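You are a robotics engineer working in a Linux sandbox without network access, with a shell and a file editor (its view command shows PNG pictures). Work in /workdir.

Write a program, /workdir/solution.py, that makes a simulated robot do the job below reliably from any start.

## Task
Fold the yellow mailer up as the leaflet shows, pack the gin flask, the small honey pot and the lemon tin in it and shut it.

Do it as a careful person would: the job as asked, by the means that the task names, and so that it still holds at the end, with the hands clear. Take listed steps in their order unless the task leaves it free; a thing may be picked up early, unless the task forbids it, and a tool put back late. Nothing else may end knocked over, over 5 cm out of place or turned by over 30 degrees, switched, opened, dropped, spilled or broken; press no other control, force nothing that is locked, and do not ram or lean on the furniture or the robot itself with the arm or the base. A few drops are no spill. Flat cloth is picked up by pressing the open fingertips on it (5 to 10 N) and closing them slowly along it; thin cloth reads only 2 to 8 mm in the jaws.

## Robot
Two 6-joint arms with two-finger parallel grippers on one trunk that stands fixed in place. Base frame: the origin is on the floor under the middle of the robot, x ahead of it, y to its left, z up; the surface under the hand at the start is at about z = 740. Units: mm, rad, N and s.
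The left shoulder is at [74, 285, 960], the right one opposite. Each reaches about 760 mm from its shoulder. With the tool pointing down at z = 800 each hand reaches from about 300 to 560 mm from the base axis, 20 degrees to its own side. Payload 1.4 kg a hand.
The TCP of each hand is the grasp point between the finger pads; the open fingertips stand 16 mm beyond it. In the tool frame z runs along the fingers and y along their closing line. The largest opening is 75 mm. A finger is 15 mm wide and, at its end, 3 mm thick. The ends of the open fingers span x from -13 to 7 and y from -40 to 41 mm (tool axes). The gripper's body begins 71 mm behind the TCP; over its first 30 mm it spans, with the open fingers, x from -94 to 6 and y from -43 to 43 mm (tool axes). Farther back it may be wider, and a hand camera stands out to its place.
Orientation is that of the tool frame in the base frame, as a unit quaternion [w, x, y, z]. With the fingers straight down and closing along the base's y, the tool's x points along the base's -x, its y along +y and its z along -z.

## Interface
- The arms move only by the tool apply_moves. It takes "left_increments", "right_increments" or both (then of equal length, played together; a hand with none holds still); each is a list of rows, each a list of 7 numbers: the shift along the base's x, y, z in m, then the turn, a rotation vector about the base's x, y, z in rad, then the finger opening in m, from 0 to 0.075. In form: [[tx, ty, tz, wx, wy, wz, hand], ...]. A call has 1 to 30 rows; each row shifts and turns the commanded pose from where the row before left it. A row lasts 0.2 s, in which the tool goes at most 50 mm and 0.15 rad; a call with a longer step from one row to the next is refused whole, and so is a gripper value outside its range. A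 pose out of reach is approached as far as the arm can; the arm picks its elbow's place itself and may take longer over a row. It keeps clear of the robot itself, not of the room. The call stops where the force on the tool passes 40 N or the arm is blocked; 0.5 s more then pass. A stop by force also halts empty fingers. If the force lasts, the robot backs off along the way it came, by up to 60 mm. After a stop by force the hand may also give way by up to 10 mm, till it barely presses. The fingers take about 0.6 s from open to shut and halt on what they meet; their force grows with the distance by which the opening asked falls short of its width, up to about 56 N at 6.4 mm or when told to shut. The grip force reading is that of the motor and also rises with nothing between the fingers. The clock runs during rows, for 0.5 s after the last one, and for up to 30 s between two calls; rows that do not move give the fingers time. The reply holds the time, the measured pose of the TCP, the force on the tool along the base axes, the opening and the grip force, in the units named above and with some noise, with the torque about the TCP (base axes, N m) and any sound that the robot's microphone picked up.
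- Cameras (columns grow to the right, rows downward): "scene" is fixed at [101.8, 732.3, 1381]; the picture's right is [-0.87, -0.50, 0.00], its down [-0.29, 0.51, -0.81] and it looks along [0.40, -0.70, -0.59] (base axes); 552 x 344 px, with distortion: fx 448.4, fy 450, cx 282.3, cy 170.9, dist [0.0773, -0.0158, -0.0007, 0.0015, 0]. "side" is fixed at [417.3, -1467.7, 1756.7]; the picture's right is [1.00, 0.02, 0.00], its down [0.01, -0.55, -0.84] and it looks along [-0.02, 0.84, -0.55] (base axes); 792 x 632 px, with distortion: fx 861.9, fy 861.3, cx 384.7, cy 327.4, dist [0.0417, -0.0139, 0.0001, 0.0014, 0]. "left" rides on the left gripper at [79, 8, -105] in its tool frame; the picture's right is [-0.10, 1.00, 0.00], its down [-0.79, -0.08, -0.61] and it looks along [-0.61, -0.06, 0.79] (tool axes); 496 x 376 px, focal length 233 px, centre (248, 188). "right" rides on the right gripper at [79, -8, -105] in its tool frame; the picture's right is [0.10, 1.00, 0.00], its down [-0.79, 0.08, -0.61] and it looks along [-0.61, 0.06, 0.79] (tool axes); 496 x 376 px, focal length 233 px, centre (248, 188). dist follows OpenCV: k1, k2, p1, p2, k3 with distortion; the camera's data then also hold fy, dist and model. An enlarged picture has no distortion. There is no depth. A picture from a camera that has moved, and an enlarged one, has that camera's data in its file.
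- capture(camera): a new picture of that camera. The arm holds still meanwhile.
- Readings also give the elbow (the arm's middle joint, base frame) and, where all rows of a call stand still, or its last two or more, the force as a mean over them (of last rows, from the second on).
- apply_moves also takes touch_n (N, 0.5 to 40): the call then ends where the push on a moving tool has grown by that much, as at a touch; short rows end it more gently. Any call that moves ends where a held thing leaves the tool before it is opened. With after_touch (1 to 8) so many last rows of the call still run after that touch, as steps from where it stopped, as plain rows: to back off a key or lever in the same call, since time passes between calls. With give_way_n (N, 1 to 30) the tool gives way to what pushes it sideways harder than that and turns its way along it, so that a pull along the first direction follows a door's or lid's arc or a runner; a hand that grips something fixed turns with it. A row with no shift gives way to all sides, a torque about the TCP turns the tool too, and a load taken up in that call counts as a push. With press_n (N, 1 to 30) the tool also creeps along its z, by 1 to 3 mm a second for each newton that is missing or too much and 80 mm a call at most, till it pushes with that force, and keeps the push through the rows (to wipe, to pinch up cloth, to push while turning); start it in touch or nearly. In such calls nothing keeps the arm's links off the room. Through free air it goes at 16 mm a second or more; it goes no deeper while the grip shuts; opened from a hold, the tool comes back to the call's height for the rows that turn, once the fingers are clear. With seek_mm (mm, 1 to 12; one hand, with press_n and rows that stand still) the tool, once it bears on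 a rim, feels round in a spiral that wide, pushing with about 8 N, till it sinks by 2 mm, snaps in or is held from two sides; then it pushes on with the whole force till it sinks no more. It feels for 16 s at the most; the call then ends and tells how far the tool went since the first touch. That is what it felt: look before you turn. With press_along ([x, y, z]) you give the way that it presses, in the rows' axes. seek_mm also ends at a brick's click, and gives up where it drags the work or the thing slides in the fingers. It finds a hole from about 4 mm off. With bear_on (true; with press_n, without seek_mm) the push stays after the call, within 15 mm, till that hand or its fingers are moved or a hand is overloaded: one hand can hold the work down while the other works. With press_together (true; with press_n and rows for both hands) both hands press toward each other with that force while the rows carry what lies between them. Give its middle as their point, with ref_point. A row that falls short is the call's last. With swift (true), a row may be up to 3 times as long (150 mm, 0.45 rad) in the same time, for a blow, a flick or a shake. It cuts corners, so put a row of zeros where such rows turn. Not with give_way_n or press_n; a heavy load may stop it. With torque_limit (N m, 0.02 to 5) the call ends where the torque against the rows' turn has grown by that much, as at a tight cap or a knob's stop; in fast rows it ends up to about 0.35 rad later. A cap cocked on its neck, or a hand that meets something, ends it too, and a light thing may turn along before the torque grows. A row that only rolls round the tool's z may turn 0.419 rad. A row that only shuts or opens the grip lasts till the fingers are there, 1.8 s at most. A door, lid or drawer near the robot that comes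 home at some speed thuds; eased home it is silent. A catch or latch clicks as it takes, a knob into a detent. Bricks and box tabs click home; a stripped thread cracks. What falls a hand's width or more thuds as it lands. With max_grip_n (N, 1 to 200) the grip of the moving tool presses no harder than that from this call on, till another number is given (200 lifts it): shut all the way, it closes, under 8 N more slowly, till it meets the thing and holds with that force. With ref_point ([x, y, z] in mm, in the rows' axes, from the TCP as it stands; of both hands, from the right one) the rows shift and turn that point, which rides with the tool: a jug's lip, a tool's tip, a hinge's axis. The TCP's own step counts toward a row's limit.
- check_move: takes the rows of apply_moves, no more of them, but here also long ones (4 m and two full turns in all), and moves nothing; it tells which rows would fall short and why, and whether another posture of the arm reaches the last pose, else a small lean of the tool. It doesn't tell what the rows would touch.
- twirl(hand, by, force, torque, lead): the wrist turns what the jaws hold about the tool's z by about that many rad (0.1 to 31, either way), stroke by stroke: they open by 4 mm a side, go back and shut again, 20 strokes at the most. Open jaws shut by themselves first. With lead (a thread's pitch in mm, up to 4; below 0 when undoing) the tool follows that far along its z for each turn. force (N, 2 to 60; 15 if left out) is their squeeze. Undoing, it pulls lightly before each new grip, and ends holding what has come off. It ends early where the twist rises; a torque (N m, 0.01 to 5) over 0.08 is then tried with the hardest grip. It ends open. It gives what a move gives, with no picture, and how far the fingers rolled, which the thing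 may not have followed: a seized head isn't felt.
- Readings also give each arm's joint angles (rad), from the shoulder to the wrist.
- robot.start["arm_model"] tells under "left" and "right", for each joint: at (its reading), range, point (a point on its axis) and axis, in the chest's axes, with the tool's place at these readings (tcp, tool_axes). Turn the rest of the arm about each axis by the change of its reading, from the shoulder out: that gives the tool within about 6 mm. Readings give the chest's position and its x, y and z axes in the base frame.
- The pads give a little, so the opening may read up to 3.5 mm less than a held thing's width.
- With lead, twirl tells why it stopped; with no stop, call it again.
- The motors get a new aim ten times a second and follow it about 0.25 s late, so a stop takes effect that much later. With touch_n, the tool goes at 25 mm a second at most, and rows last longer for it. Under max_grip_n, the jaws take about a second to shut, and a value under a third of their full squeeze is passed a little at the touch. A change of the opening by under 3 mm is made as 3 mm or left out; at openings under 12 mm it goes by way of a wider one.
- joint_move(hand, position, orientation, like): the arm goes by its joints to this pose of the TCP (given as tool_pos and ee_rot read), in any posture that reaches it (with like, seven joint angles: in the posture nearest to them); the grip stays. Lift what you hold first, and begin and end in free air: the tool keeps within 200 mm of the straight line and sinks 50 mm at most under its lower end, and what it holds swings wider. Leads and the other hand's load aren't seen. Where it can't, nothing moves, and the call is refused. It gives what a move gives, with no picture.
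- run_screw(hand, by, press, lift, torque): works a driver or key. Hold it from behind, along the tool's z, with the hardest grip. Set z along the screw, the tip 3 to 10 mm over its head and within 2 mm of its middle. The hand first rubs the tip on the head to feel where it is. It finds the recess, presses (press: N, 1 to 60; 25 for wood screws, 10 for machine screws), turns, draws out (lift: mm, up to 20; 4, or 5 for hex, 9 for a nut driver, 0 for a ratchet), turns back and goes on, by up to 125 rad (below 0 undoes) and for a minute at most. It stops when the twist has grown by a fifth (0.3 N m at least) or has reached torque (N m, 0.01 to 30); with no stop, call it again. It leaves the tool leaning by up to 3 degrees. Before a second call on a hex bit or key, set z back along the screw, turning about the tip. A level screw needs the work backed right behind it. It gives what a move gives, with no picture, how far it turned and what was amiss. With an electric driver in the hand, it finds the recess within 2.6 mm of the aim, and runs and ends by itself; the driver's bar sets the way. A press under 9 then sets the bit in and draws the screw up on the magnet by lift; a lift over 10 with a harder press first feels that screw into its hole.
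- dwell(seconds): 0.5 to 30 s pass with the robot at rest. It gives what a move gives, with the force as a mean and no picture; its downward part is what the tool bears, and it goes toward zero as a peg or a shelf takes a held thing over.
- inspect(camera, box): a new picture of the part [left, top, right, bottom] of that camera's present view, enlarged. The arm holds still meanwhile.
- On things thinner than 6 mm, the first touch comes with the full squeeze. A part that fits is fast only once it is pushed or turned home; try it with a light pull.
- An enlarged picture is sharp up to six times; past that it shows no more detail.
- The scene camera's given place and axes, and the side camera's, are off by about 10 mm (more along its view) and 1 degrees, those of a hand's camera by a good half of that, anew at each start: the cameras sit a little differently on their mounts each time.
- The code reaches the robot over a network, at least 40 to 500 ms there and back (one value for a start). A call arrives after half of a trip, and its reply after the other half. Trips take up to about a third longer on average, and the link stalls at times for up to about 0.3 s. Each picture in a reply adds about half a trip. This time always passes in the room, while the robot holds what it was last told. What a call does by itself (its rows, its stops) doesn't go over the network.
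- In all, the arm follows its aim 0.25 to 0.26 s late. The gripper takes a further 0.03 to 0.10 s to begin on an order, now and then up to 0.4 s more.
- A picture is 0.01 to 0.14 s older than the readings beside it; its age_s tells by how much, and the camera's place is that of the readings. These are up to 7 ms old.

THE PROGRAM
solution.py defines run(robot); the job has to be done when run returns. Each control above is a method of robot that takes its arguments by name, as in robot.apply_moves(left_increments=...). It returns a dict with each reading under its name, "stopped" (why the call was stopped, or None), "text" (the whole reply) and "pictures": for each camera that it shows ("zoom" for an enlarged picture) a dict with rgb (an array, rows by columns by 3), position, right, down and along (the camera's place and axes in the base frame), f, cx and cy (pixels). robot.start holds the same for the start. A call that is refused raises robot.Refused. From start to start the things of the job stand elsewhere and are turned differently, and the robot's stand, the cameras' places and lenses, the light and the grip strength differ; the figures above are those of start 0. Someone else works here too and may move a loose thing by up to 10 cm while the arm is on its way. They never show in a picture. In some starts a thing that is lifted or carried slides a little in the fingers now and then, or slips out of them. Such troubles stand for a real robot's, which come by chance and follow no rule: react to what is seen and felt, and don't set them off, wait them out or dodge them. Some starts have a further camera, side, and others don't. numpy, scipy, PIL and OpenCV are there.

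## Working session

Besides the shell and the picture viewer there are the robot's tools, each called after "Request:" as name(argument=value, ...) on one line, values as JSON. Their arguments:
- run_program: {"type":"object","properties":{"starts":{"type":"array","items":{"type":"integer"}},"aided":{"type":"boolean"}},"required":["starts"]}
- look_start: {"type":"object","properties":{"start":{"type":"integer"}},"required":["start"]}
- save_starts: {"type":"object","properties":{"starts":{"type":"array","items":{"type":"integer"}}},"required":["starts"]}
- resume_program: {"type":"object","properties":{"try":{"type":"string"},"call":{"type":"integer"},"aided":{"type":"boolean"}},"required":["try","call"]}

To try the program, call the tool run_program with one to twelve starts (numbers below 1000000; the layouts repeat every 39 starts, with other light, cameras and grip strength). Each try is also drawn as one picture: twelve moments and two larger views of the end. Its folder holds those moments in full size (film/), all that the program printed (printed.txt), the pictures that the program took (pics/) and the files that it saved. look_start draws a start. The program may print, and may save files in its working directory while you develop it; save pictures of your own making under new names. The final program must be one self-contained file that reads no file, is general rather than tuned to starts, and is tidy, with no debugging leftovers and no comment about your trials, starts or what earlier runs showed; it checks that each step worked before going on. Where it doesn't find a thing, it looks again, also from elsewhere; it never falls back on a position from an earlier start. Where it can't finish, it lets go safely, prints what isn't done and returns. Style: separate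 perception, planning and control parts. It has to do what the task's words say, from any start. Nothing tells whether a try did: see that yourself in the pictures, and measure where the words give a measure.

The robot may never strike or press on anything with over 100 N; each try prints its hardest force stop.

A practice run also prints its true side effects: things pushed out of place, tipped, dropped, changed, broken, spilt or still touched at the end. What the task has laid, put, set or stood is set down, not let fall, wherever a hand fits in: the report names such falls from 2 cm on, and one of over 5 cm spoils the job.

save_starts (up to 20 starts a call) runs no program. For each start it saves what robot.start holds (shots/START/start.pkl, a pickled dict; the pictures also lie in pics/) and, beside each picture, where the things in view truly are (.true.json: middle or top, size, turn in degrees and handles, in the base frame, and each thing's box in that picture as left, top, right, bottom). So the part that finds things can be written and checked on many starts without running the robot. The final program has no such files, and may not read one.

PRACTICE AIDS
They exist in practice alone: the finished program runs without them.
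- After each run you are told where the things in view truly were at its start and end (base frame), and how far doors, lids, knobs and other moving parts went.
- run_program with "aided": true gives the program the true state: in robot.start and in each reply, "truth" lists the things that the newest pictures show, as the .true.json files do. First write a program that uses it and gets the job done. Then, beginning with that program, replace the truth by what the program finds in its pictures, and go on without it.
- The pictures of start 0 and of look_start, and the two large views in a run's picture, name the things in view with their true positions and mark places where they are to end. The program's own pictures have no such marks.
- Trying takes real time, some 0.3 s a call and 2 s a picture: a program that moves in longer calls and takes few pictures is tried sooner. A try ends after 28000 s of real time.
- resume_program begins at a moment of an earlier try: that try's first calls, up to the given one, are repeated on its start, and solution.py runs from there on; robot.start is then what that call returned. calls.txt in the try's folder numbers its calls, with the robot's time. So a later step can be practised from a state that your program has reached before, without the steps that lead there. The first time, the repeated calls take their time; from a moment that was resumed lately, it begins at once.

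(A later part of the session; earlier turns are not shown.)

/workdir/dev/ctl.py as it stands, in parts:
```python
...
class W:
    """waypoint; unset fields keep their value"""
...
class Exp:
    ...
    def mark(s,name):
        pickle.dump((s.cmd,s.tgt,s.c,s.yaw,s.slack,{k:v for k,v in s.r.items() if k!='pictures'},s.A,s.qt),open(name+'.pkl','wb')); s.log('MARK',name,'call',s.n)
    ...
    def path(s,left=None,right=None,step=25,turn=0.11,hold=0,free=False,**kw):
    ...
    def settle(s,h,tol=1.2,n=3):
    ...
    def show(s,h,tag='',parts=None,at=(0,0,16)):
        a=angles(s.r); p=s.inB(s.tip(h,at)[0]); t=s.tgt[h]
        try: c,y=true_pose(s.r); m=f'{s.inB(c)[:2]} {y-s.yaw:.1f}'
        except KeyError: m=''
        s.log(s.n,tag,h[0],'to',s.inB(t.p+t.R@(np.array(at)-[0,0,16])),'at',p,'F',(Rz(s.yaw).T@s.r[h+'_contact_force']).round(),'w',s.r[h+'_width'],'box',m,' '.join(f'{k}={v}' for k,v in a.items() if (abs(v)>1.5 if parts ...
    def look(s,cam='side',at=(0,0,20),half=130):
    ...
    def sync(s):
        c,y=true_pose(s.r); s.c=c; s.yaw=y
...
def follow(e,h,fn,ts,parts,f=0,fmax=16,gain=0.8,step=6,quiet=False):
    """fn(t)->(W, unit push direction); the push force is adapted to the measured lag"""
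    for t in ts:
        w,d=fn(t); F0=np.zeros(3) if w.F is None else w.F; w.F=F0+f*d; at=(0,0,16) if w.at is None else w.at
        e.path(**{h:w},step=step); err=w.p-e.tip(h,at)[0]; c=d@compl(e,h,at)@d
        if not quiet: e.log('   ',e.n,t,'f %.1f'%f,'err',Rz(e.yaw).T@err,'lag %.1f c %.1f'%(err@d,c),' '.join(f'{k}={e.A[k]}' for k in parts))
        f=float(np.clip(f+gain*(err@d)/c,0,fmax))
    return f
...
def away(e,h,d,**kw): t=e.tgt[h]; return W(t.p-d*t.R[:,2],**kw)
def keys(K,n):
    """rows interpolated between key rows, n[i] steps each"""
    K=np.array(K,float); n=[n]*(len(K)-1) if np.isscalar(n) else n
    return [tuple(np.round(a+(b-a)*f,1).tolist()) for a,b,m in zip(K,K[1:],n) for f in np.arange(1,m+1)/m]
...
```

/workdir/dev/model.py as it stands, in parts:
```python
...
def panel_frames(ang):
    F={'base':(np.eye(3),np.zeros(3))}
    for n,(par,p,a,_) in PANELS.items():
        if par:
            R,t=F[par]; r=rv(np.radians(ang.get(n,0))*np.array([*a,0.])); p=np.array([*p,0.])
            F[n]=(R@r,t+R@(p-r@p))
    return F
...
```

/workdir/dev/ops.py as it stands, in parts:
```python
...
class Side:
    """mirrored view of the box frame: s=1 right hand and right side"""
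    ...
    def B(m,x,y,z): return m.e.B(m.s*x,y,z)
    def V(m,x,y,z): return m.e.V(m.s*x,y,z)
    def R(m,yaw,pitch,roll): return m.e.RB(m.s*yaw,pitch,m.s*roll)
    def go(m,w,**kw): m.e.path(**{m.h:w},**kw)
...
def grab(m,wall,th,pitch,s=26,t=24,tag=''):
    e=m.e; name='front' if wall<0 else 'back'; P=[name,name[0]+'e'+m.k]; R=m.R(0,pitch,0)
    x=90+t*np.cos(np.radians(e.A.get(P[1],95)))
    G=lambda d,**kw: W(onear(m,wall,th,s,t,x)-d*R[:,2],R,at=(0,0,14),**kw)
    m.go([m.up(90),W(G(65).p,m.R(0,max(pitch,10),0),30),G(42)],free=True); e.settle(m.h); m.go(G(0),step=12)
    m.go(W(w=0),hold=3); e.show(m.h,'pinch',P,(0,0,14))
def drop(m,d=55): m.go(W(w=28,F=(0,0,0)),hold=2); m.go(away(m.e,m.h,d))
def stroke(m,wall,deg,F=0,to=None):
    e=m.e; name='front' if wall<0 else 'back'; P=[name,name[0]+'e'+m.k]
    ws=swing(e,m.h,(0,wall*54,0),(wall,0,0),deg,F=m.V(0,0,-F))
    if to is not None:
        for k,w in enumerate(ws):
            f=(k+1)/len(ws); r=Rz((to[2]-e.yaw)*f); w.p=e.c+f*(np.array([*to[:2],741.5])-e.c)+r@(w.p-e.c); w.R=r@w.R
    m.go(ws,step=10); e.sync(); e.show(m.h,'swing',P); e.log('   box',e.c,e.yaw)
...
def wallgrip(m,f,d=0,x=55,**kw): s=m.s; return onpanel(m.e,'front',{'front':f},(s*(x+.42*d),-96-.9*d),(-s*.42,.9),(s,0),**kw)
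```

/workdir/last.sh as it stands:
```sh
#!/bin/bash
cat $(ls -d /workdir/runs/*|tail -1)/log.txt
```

View /workdir/v/a.png

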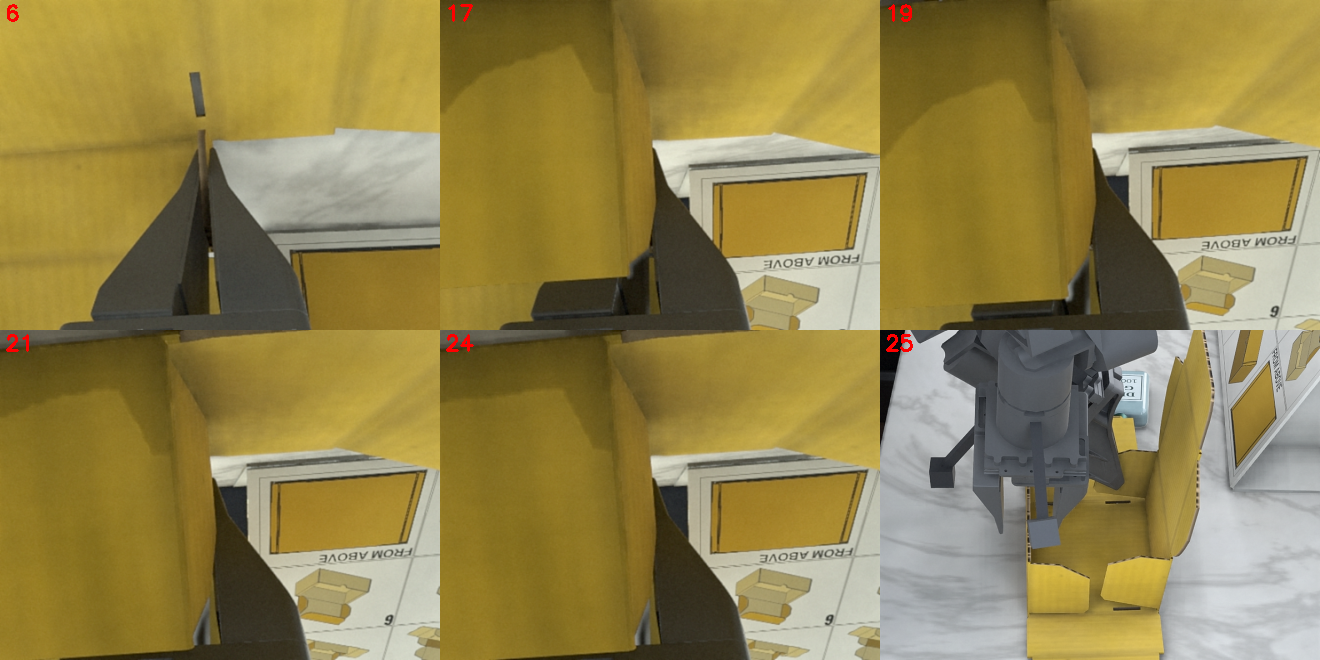

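```bash
cd /workdir
cat >> dev/ops.py <<'E'
def TR(m,pitch,roll): return rv(m.e.V(0,1,0)*np.radians(m.s*roll))@m.R(0,pitch,0)
def onin(al,be,ga,r,off=1.5):
    Q,t=panel_frames({'outR':al,'topR':be,'inR':ga})['inR']; return (Q@[158.2+r,0,-off]+t)[[0,2]],Q[:,2]
def tipat(m,P,pitch,roll,w,inner=False,y=-4,**kw):
    """lowest end corner of the outer (or inner) finger's pad at P=(x,z)"""
    return W(m.B(P[0],y,P[1]),TR(m,pitch,roll),w,at=np.array([5.*(pitch>10),(1 if inner else -1)*m.s*w/2,16]),**kw)
def strad(m,O,I,pitch,**kw):
    d=np.array(I,float)-O; return tipat(m,O,pitch,np.degrees(np.arctan2(d[1],-d[0])),np.hypot(*d),**kw)
def pass_a(m,pitch=35):
    e=m.e; P=[k+m.k for k in('out','top','in')]+['front','back']; b0=e.A[P[1]]
    def fn(k): p,n=onin(*k[:4]); return tipat(m,p,pitch,k[4],k[5]),m.V(*n)
    m.go([W(m.B(170,-50,110),TR(m,pitch,20),44),tipat(m,(232,40),pitch,42,44),tipat(m,(226,5),pitch,42,44)],free=True); e.settle(m.h)
    m.go([tipat(m,(208,5),pitch,42,44),fn((0,14,0,42,42,44))[0]],step=6); e.show(m.h,'under',P)
    f=follow(e,m.h,fn,keys([(0,14,0,42,42,44),(10,36,3,39,42,44),(45,42,6,36,35,44),(90,48,8,36,25,44),(92,92,10,36,15,44)],[1,2,2,2]),P,0.3)
    m.go([fn(k)[0] for k in keys([(92,90,10,36,15,44),(42,35,0,36,35,44)],6)]+[W(F=(0,0,0))],step=15)
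    m.go(away(e,m.h,45)); e.show(m.h,'off',P)
def pass_b(m,pitch=35,r=28):
    e=m.e; P=[k+m.k for k in('out','top','in')]+['front','back']; a0=[e.A[k] for k in P[:3]]
    I=lambda *k: onin(*k,r,2.5)[0]
    lead=lambda *k,**kw: strad(m,I(*k)+[43,-32],I(*k),pitch,**kw)
    w=lead(a0[0]-10,a0[1]-8,0); m.go([W(w.p+[0,0,35],w.R,w.w,at=w.at),w],free=True); e.settle(m.h)
    for k in keys([(a0[0],a0[1],0),(88,80,6)],3): m.go(lead(*k,F=m.V(-1,0,-1)),step=6); e.show(m.h,k,P)
    for k in [(90,85,6),(90,95,12),(90,97,25),(90,97,40),(90,95,60),(90,90,75),(90,90,88)]:
        m.go(strad(m,(94,33),I(*k),pitch,F=m.V(-1,0,-3)),step=6,hold=1); e.show(m.h,k,P)
        if k[2]==40: e.look('side',(90*m.s,0,30),70); e.look(m.h,at=(0,0,16),half=70)
    e.mark('near'+m.k)
    m.go(W(w=0),hold=3); e.show(m.h,'shut',P); e.look(m.h,at=(0,0,16),half=70)
    m.go(W(F=m.V(0,0,-12))); e.show(m.h,'press',P)
    m.go(W(F=(0,0,0))); m.go(W(w=26),hold=3); e.show(m.h,'open',P)
E
cat > solution.py <<'E'
import sys; sys.path.insert(0,'/workdir/dev')
from ops import *
@guard
def run(robot):
    e=Exp(robot,'065_start0/back'); e.sync(); R=Side(e,1); L=Side(e,-1); P=['front','back','feL','beL']
    stroke(R,1,-47,3,(405,-5,-90)); th=e.A['back']
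    grab(L,1,th,50-(88-th),24,26); drop(R,40); e.sync(); f=e.A['front']; G=lambda *a,**k: wallgrip(R,*a,**k)
    R.go([W(R.B(110,-60,120),R.R(40,10,0)),G(f,60,w=30),G(f,32)],free=True); e.settle('right'); R.go(G(f),step=12); R.go(W(w=0),hold=3); e.show('right','pinch',P)
    R.go([G(t) for t in np.linspace(f,92,7)[1:]],step=8); e.sync(); e.show('right','up',P)
    stroke(L,1,90-e.A['back'],4); L.go(W(F=(0,0,-12))); e.show('left','90',P)
    R.go(W(w=40),hold=3); R.go(away(e,'right',40)); e.look('side',(0,0,50),150); e.show('left','alone',P); e.sync(); e.mark('H')
    pass_a(R); e.look('side',(60,0,50),120); e.sync(); e.mark('A')
    pass_b(R); e.look('side',(60,0,50),120); e.mark('B')
E
```

```text
(no output)
```

Request:
resume_program(try="065_start0", call=123, aided=true)

```text
start 0: the program ran to its end; ended at 352 s after 53 calls; force stops 0; side effects: kit box left back ear is still touched; kit box right side is still touched; kit box right inner is still touched; picture: runs/068_start0/film.png
truly, at the start (base frame, mm): yellow mailer middle [398.0, -63.0, 741.0], turned -98.0 degrees; gin flask middle [425.0, 259.0, 751.0], turned 180.0 degrees; yellow mailer inside top [402.0, -63.0, 743.0], turned -98.0 degrees; small honey pot middle [303.0, -439.0, 756.0], turned 156.0 degrees; lemon tin middle [421.0, -387.0, 749.0], turned 136.0 degrees; yellow mailer left front ear middle [334.0, 62.0, 741.0], turned to -0.0 degrees (shut 90.0, open 0.0); yellow mailer front wall middle [317.0, -50.0, 741.0], turned to 0.0 degrees (shut 90.0, open 0.0); yellow mailer left outer wall middle [416.0, 59.0, 741.0], turned to -0.0 degrees (shut 90.0, open 0.0); yellow mailer left wall top middle [421.0, 91.0, 741.0], turned to 0.0 degrees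 (shut 90.0, open 0.0); yellow mailer right inner wall middle [371.0, -247.0, 741.0], turned to 0.0 degrees (shut 90.0, open 0.0); yellow mailer right wall top middle [376.0, -216.0, 741.0], turned to 0.0 degrees (shut 90.0, open 0.0); yellow mailer right front ear middle [301.0, -163.0, 741.0], turned to -0.0 degrees (shut 90.0, open 0.0); yellow mailer right outer wall middle [381.0, -184.0, 741.0], turned to -0.0 degrees (shut 90.0, open 0.0); yellow mailer left inner wall middle [426.0, 122.0, 741.0], turned to 0.0 degrees (shut 90.0, open 0.0); yellow mailer left back ear middle [496.0, 38.0, 741.0], turned to 0.0 degrees (shut 90.0, open 0.0); yellow mailer right back ear middle [463.0, -187.0, 741.0], turned to 0.0 degrees (shut 90.0, open 0.0)
truly, at the end (base frame, mm): yellow mailer middle [404.0, -7.0, 742.0], turned -86.0 degrees; gin flask middle [425.0, 262.0, 751.0], turned 179.0 degrees; yellow mailer inside top [408.0, -7.0, 743.0], turned -86.0 degrees; small honey pot middle [303.0, -439.0, 756.0], turned 156.0 degrees; lemon tin middle [421.0, -387.0, 749.0], turned 136.0 degrees; yellow mailer right inner wall middle [410.0, -93.0, 774.0], turned to 108.9 degrees (shut 90.0, open 0.0); yellow mailer left back ear middle [429.0, 85.0, 770.0], turned to 89.7 degrees (shut 90.0, open 0.0); yellow mailer right wall top middle [411.0, -97.0, 802.0], turned to 69.5 degrees (shut 90.0, open 0.0); yellow mailer right outer wall middle [411.0, -100.0, 771.0], turned to 89.8 degrees (shut 90.0, open 0.0); yellow mailer right front ear middle [376.0, -99.0, 773.0], turned to 89.5 degrees (shut 90.0, open 0.0); yellow mailer right back ear middle [442.0, -94.0, 771.0], turned to 89.5 degrees (shut 90.0, open 0.0); yellow mailer left front ear middle [363.0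, 80.0, 772.0], turned to 89.7 degrees (shut 90.0, open 0.0); yellow mailer left outer wall middle [395.0, 115.0, 742.0], turned to 1.3 degrees (shut 90.0, open 0.0); yellow mailer left wall top middle [393.0, 147.0, 744.0], turned to 17.0 degrees (shut 90.0, open 0.0); yellow mailer left lid wing middle [456.0, 101.0, 852.0], turned to -1.3 degrees (shut 90.0, open 0.0); yellow mailer left inner wall middle [390.0, 177.0, 754.0], turned to 0.6 degrees (shut 90.0, open 0.0)
truly, parts that move: yellow mailer left front ear turns from 90 (shut) to 0 (open) degrees: -0 at the start, -0 to 89.7 on the way, 89.7 at the end; yellow mailer front wall turns from 90 (shut) to 0 (open) degrees: 0 at the start, 0 to 89.6 on the way, 89.6 at the end; yellow mailer left outer wall turns from 90 (shut) to 0 (open) degrees: -0 at the start, -0 to 2.9 on the way, 1.3 at the end; yellow mailer left wall top turns from 90 (shut) to 0 (open) degrees: 0 at the start, 0 to 17 on the way, 17 at the end; yellow mailer right inner wall turns from 90 (shut) to 0 (open) degrees: 0 at the start, -1.1 to 108.9 on the way, 108.9 at the end; yellow mailer right wall top turns from 90 (shut) to 0 (open) degrees: 0 at the start, 0 to 98.7 on the way, 69.5 at the end; yellow mailer right front ear turns from 90 (shut) to 0 (open) degrees: -0 at the start, -0 to 94.9 on the way, 89.5 at the end; yellow mailer right outer wall turns from 90 (shut) to 0 (open) degrees: -0 at the start, -0 to 90.6 on the way, 89.8 at the end
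```

```bash
cd /workdir; ./last.sh | cut -c1-230
```

```text
1 swing r to [82.5 61.  32.2] at [88.8 53.4 32.3] F [  5. -10.   4.] w 2.1 box [0. 0.] 0.0 beR=95.6 back=44.0
   box [398.   -8.  741.5] -88.0608401077803
  settle [2.5, 3.1, 3.9] 2.3
7 pinch l to [-90.8  53.2  35.4] at [-91.5  52.3  36.9] F [-1. -2. -0.] w 2.1 box [-1.  1.] 0.1 beL=89.4 back=43.9 [r beR/f1:-15,14=-1]
  settle [1.2] 1.2
12 pinch r to [ 55.  -83.3  30.1] at [ 53.1 -82.6  31.2] F [ 2. -2.  3.] w 2.3 box [0. 0.] -0.1 beL=89.2 front=44.9 back=43.5 feL=87.1
13 up r to [ 55.7 -54.8  42. ] at [ 52.2 -53.3  45.7] F [ 1. -6.  2.] w 2.3 box [0. 0.] 0.0 beL=89.3 front=88.5 feL=87.1 back=45.9
14 swing l to [-91.5  29.2  22.2] at [-93.9  25.6  20.3] F [-0.  2.  6.] w 2.1 box [0. 0.] 0.0 beL=89.0 back=86.8 [l feL/f-1:3,35=0] [r front/f1:3,14=-1]
   box [403.  -10.  741.5] -86.04070402238693
15 90 l to [-91.5  29.2  22.2] at [-94.3  24.   19. ] F [-0.  1. 14.] w 2.1 box [0. 0.] 0.2 beL=89.0 feL=86.8 front=89.5 back=86.9
18 alone l to [-91.5  29.2  22.2] at [-94.3  23.9  18.8] F [-0.  2. 14.] w 2.1 box [0. 0.] 0.2 beL=89.0 feL=86.7 back=86.9 front=89.6
MARK H call 18
  settle [2.9, 5.1, 3.4] 2.2
23 under r to [184.7   0.1  27.2] at [186.5   0.3  25.8] F [ 2.  2. -2.] w 44.4 box [0. 0.] 0.0 inR=-0.2 topR=16.5 outR=0.7 back=87.0 [l feL/f-1:3,35=-2 beL/f-1:3,14=-3]
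    24 (10.0, 36.0, 3.0, 39.0, 42.0, 44.0) f 0.3 err [-2.3  0.5  0.4] lag 2.0 c 5.0 outR=11.0 topR=28.1 inR=5.0 front=89.6 back=87.0
    25 (27.5, 39.0, 4.5, 37.5, 38.5, 44.0) f 0.6 err [-3.1 -0.1  1.2] lag 3.3 c 5.0 outR=23.2 topR=36.4 inR=8.2 front=89.6 back=87.0
    26 (45.0, 42.0, 6.0, 36.0, 35.0, 44.0) f 1.1 err [-1.  -1.2 -1.5] lag 1.1 c 4.3 outR=41.0 topR=41.2 inR=10.5 front=89.6 back=87.0
    27 (67.5, 45.0, 7.0, 36.0, 30.0, 44.0) f 1.4 err [ 1.5 -1.3 -2.2] lag -0.2 c 3.1 outR=72.3 topR=33.9 inR=7.0 front=89.6 back=87.0
    28 (90.0, 48.0, 8.0, 36.0, 25.0, 44.0) f 1.3 err [-4.1 -0.6  2. ] lag 0.6 c 2.8 outR=90.5 topR=42.7 inR=9.6 front=89.6 back=87.0
    29 (91.0, 70.0, 9.0, 36.0, 20.0, 44.0) f 1.5 err [-4.9 -0.5  1.7] lag -0.8 c 3.7 outR=90.5 topR=70.0 inR=10.8 front=89.6 back=87.0
    30 (92.0, 92.0, 10.0, 36.0, 15.0, 44.0) f 1.3 err [-3.2 -1.6  0.1] lag -0.9 c 5.3 outR=90.4 topR=96.3 inR=9.6 front=89.6 back=87.0
32 off r to [152.3 -25.7 125.4] at [152.6 -23.4 126.8] F [-2.  6. -1.] w 44.4 box [0. 0.] -0.0 inR=1.5 back=87.0 topR=47.8 front=89.6 [l feL/f-1:3,35=-2 beL/f-1:3,14=-3]
MARK A call 33
  settle [1.4, 0.9] 0.9
36 (61.8, 58.5, 2.0) r to [127.6   0.1  68.4] at [125.6  -2.5  65.3] F [ 2. -2. -1.] w 53.4 box [0. 0.] 0.0 topR=49.5 inR=1.5 outR=67.3 [l feL/f-1:3,35=-2 beL/f-1:3,14=-3]
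37 (74.9, 69.3, 4.0) r to [103.5   0.1  63.2] at [102.1  -1.4  62.4] F [ 3. -2.  3.] w 53.4 box [0. 0.] 0.0 topR=57.9 inR=1.6 outR=81.0 [l feL/f-1:3,35=-2 beL/f-1:3,14=-3]
38 (88.0, 80.0, 6.0) r to [84.2  0.1 51.1] at [81.6 -0.4 51.7] F [ 3. -3.  2.] w 53.6 box [0. 0.] 0.0 topR=73.7 inR=4.4 outR=90.4 [l feL/f-1:3,35=-2 beL/f-1:3,14=-3]
39 (90, 85, 6) r to [78.   0.1 49.1] at [77.1 -1.  47.2] F [ 1. -3.  5.] w 45.5 box [0. 0.] 0.0 topR=83.0 inR=5.8 outR=90.4 [l feL/f-1:3,35=-2 beL/f-1:3,14=-3]
40 (90, 95, 12) r to [77.8  0.1 44.8] at [77.5 -1.5 42.3] F [ 2. -0. -0.] w 40.0 box [0. 0.] 0.0 topR=97.8 inR=8.5 outR=90.4 [l feL/f-1:3,35=-2 beL/f-1:3,14=-3]
41 (90, 97, 25) r to [78.6  0.1 41.4] at [78.5 -1.5 38.7] F [ 2. -0. -2.] w 34.7 box [0. 0.] 0.0 topR=97.6 inR=25.9 outR=90.4 [l feL/f-1:3,35=-2 beL/f-1:3,14=-3]
42 (90, 97, 40) r to [80.3  0.1 38.5] at [79.8 -1.8 36.3] F [ 4. -4.  3.] w 30.4 box [0. 0.] 0.0 topR=98.3 inR=36.4 outR=90.4 [l feL/f-1:3,35=-2 beL/f-1:3,14=-3]
45 (90, 95, 60) r to [83.2  0.1 35.9] at [83.4 -1.5 34.1] F [ 4. -3.  3.] w 21.9 box [0. 0.] 0.0 topR=98.4 inR=55.7 outR=89.9 [l feL/f-1:3,35=-2 beL/f-1:3,14=-3]
46 (90, 90, 75) r to [85.1  0.1 35.2] at [84.9 -1.1 34.5] F [ 7. -4.  5.] w 19.1 box [0. 0.] 0.0 topR=95.3 inR=64.0 outR=90.5 [l feL/f-1:3,35=-2 beL/f-1:3,14=-3]
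GAP -2
47 (90, 90, 88) r to [87.7  0.1 34.3] at [84.3 -0.1 41. ] F [12. -7. 12.] w 19.6 box [-0.9  1.1] 0.7 topR=88.4 inR=73.4 outR=90.6 [l feL/f-1:3,35=-2 beL/f-1:3,14=-3]
MARK nearR call 47
GAP -2
48 shut r to [87.7  0.1 34.3] at [84.1  0.  41.1] F [12. -6. 11.] w 19.3 box [-0.9  1.1] 0.7 topR=87.0 inR=75.4 outR=90.6 [l feL/f-1:3,35=-2 beL/f-1:3,14=-3]
GAP -2
50 press r to [87.7  0.1 34.3] at [84.5 -2.9 34.7] F [10. -6. 16.] w 20.0 box [-2.   0.1] 0.0 topR=85.9 inR=77.0 outR=90.6 [l feL/f-1:3,42=-2 beL/f-1:3,14=-3]
GAP -2
GAP -2
52 open r to [87.7  0.1 34.3] at [86.3 -1.5 33. ] F [ 3. -2.  2.] w 26.5 box [-2.9  1.2] 0.0 inR=108.9 topR=69.5 outR=89.8 [l feL/f-1:3,42=-1 beL/f-1:3,14=-3]
MARK B call 53
```

View /workdir/v/a.png

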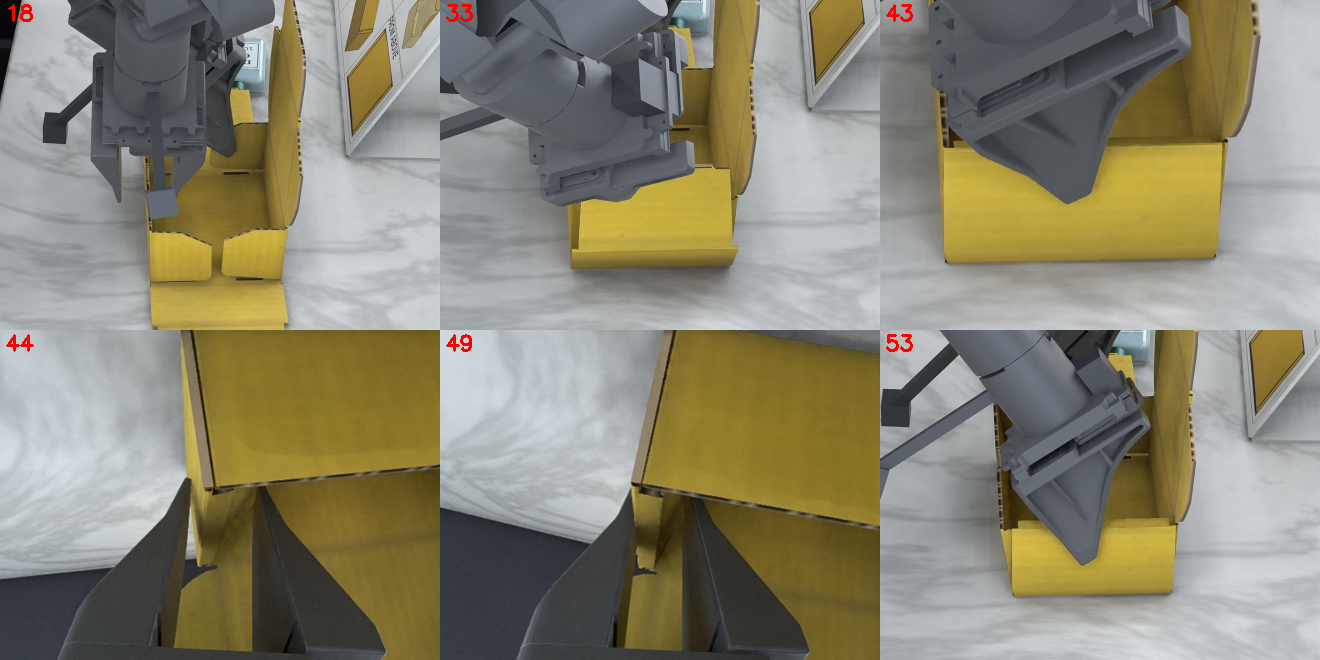

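```bash
cd /workdir; ls; ls dev; wc -l dev/*.py; cat last.sh
```

```text
dev
last.sh
pics
runs
shots
solution.py
start0
v
__pycache__
base.py
ctl.py
exp.py
model.py
off.py
ops.py
   96 dev/base.py
  174 dev/ctl.py
   76 dev/exp.py
   93 dev/model.py
    7 dev/off.py
   90 dev/ops.py
  536 total
#!/bin/bash
cat $(ls -d /workdir/runs/*|tail -1)/log.txt
```

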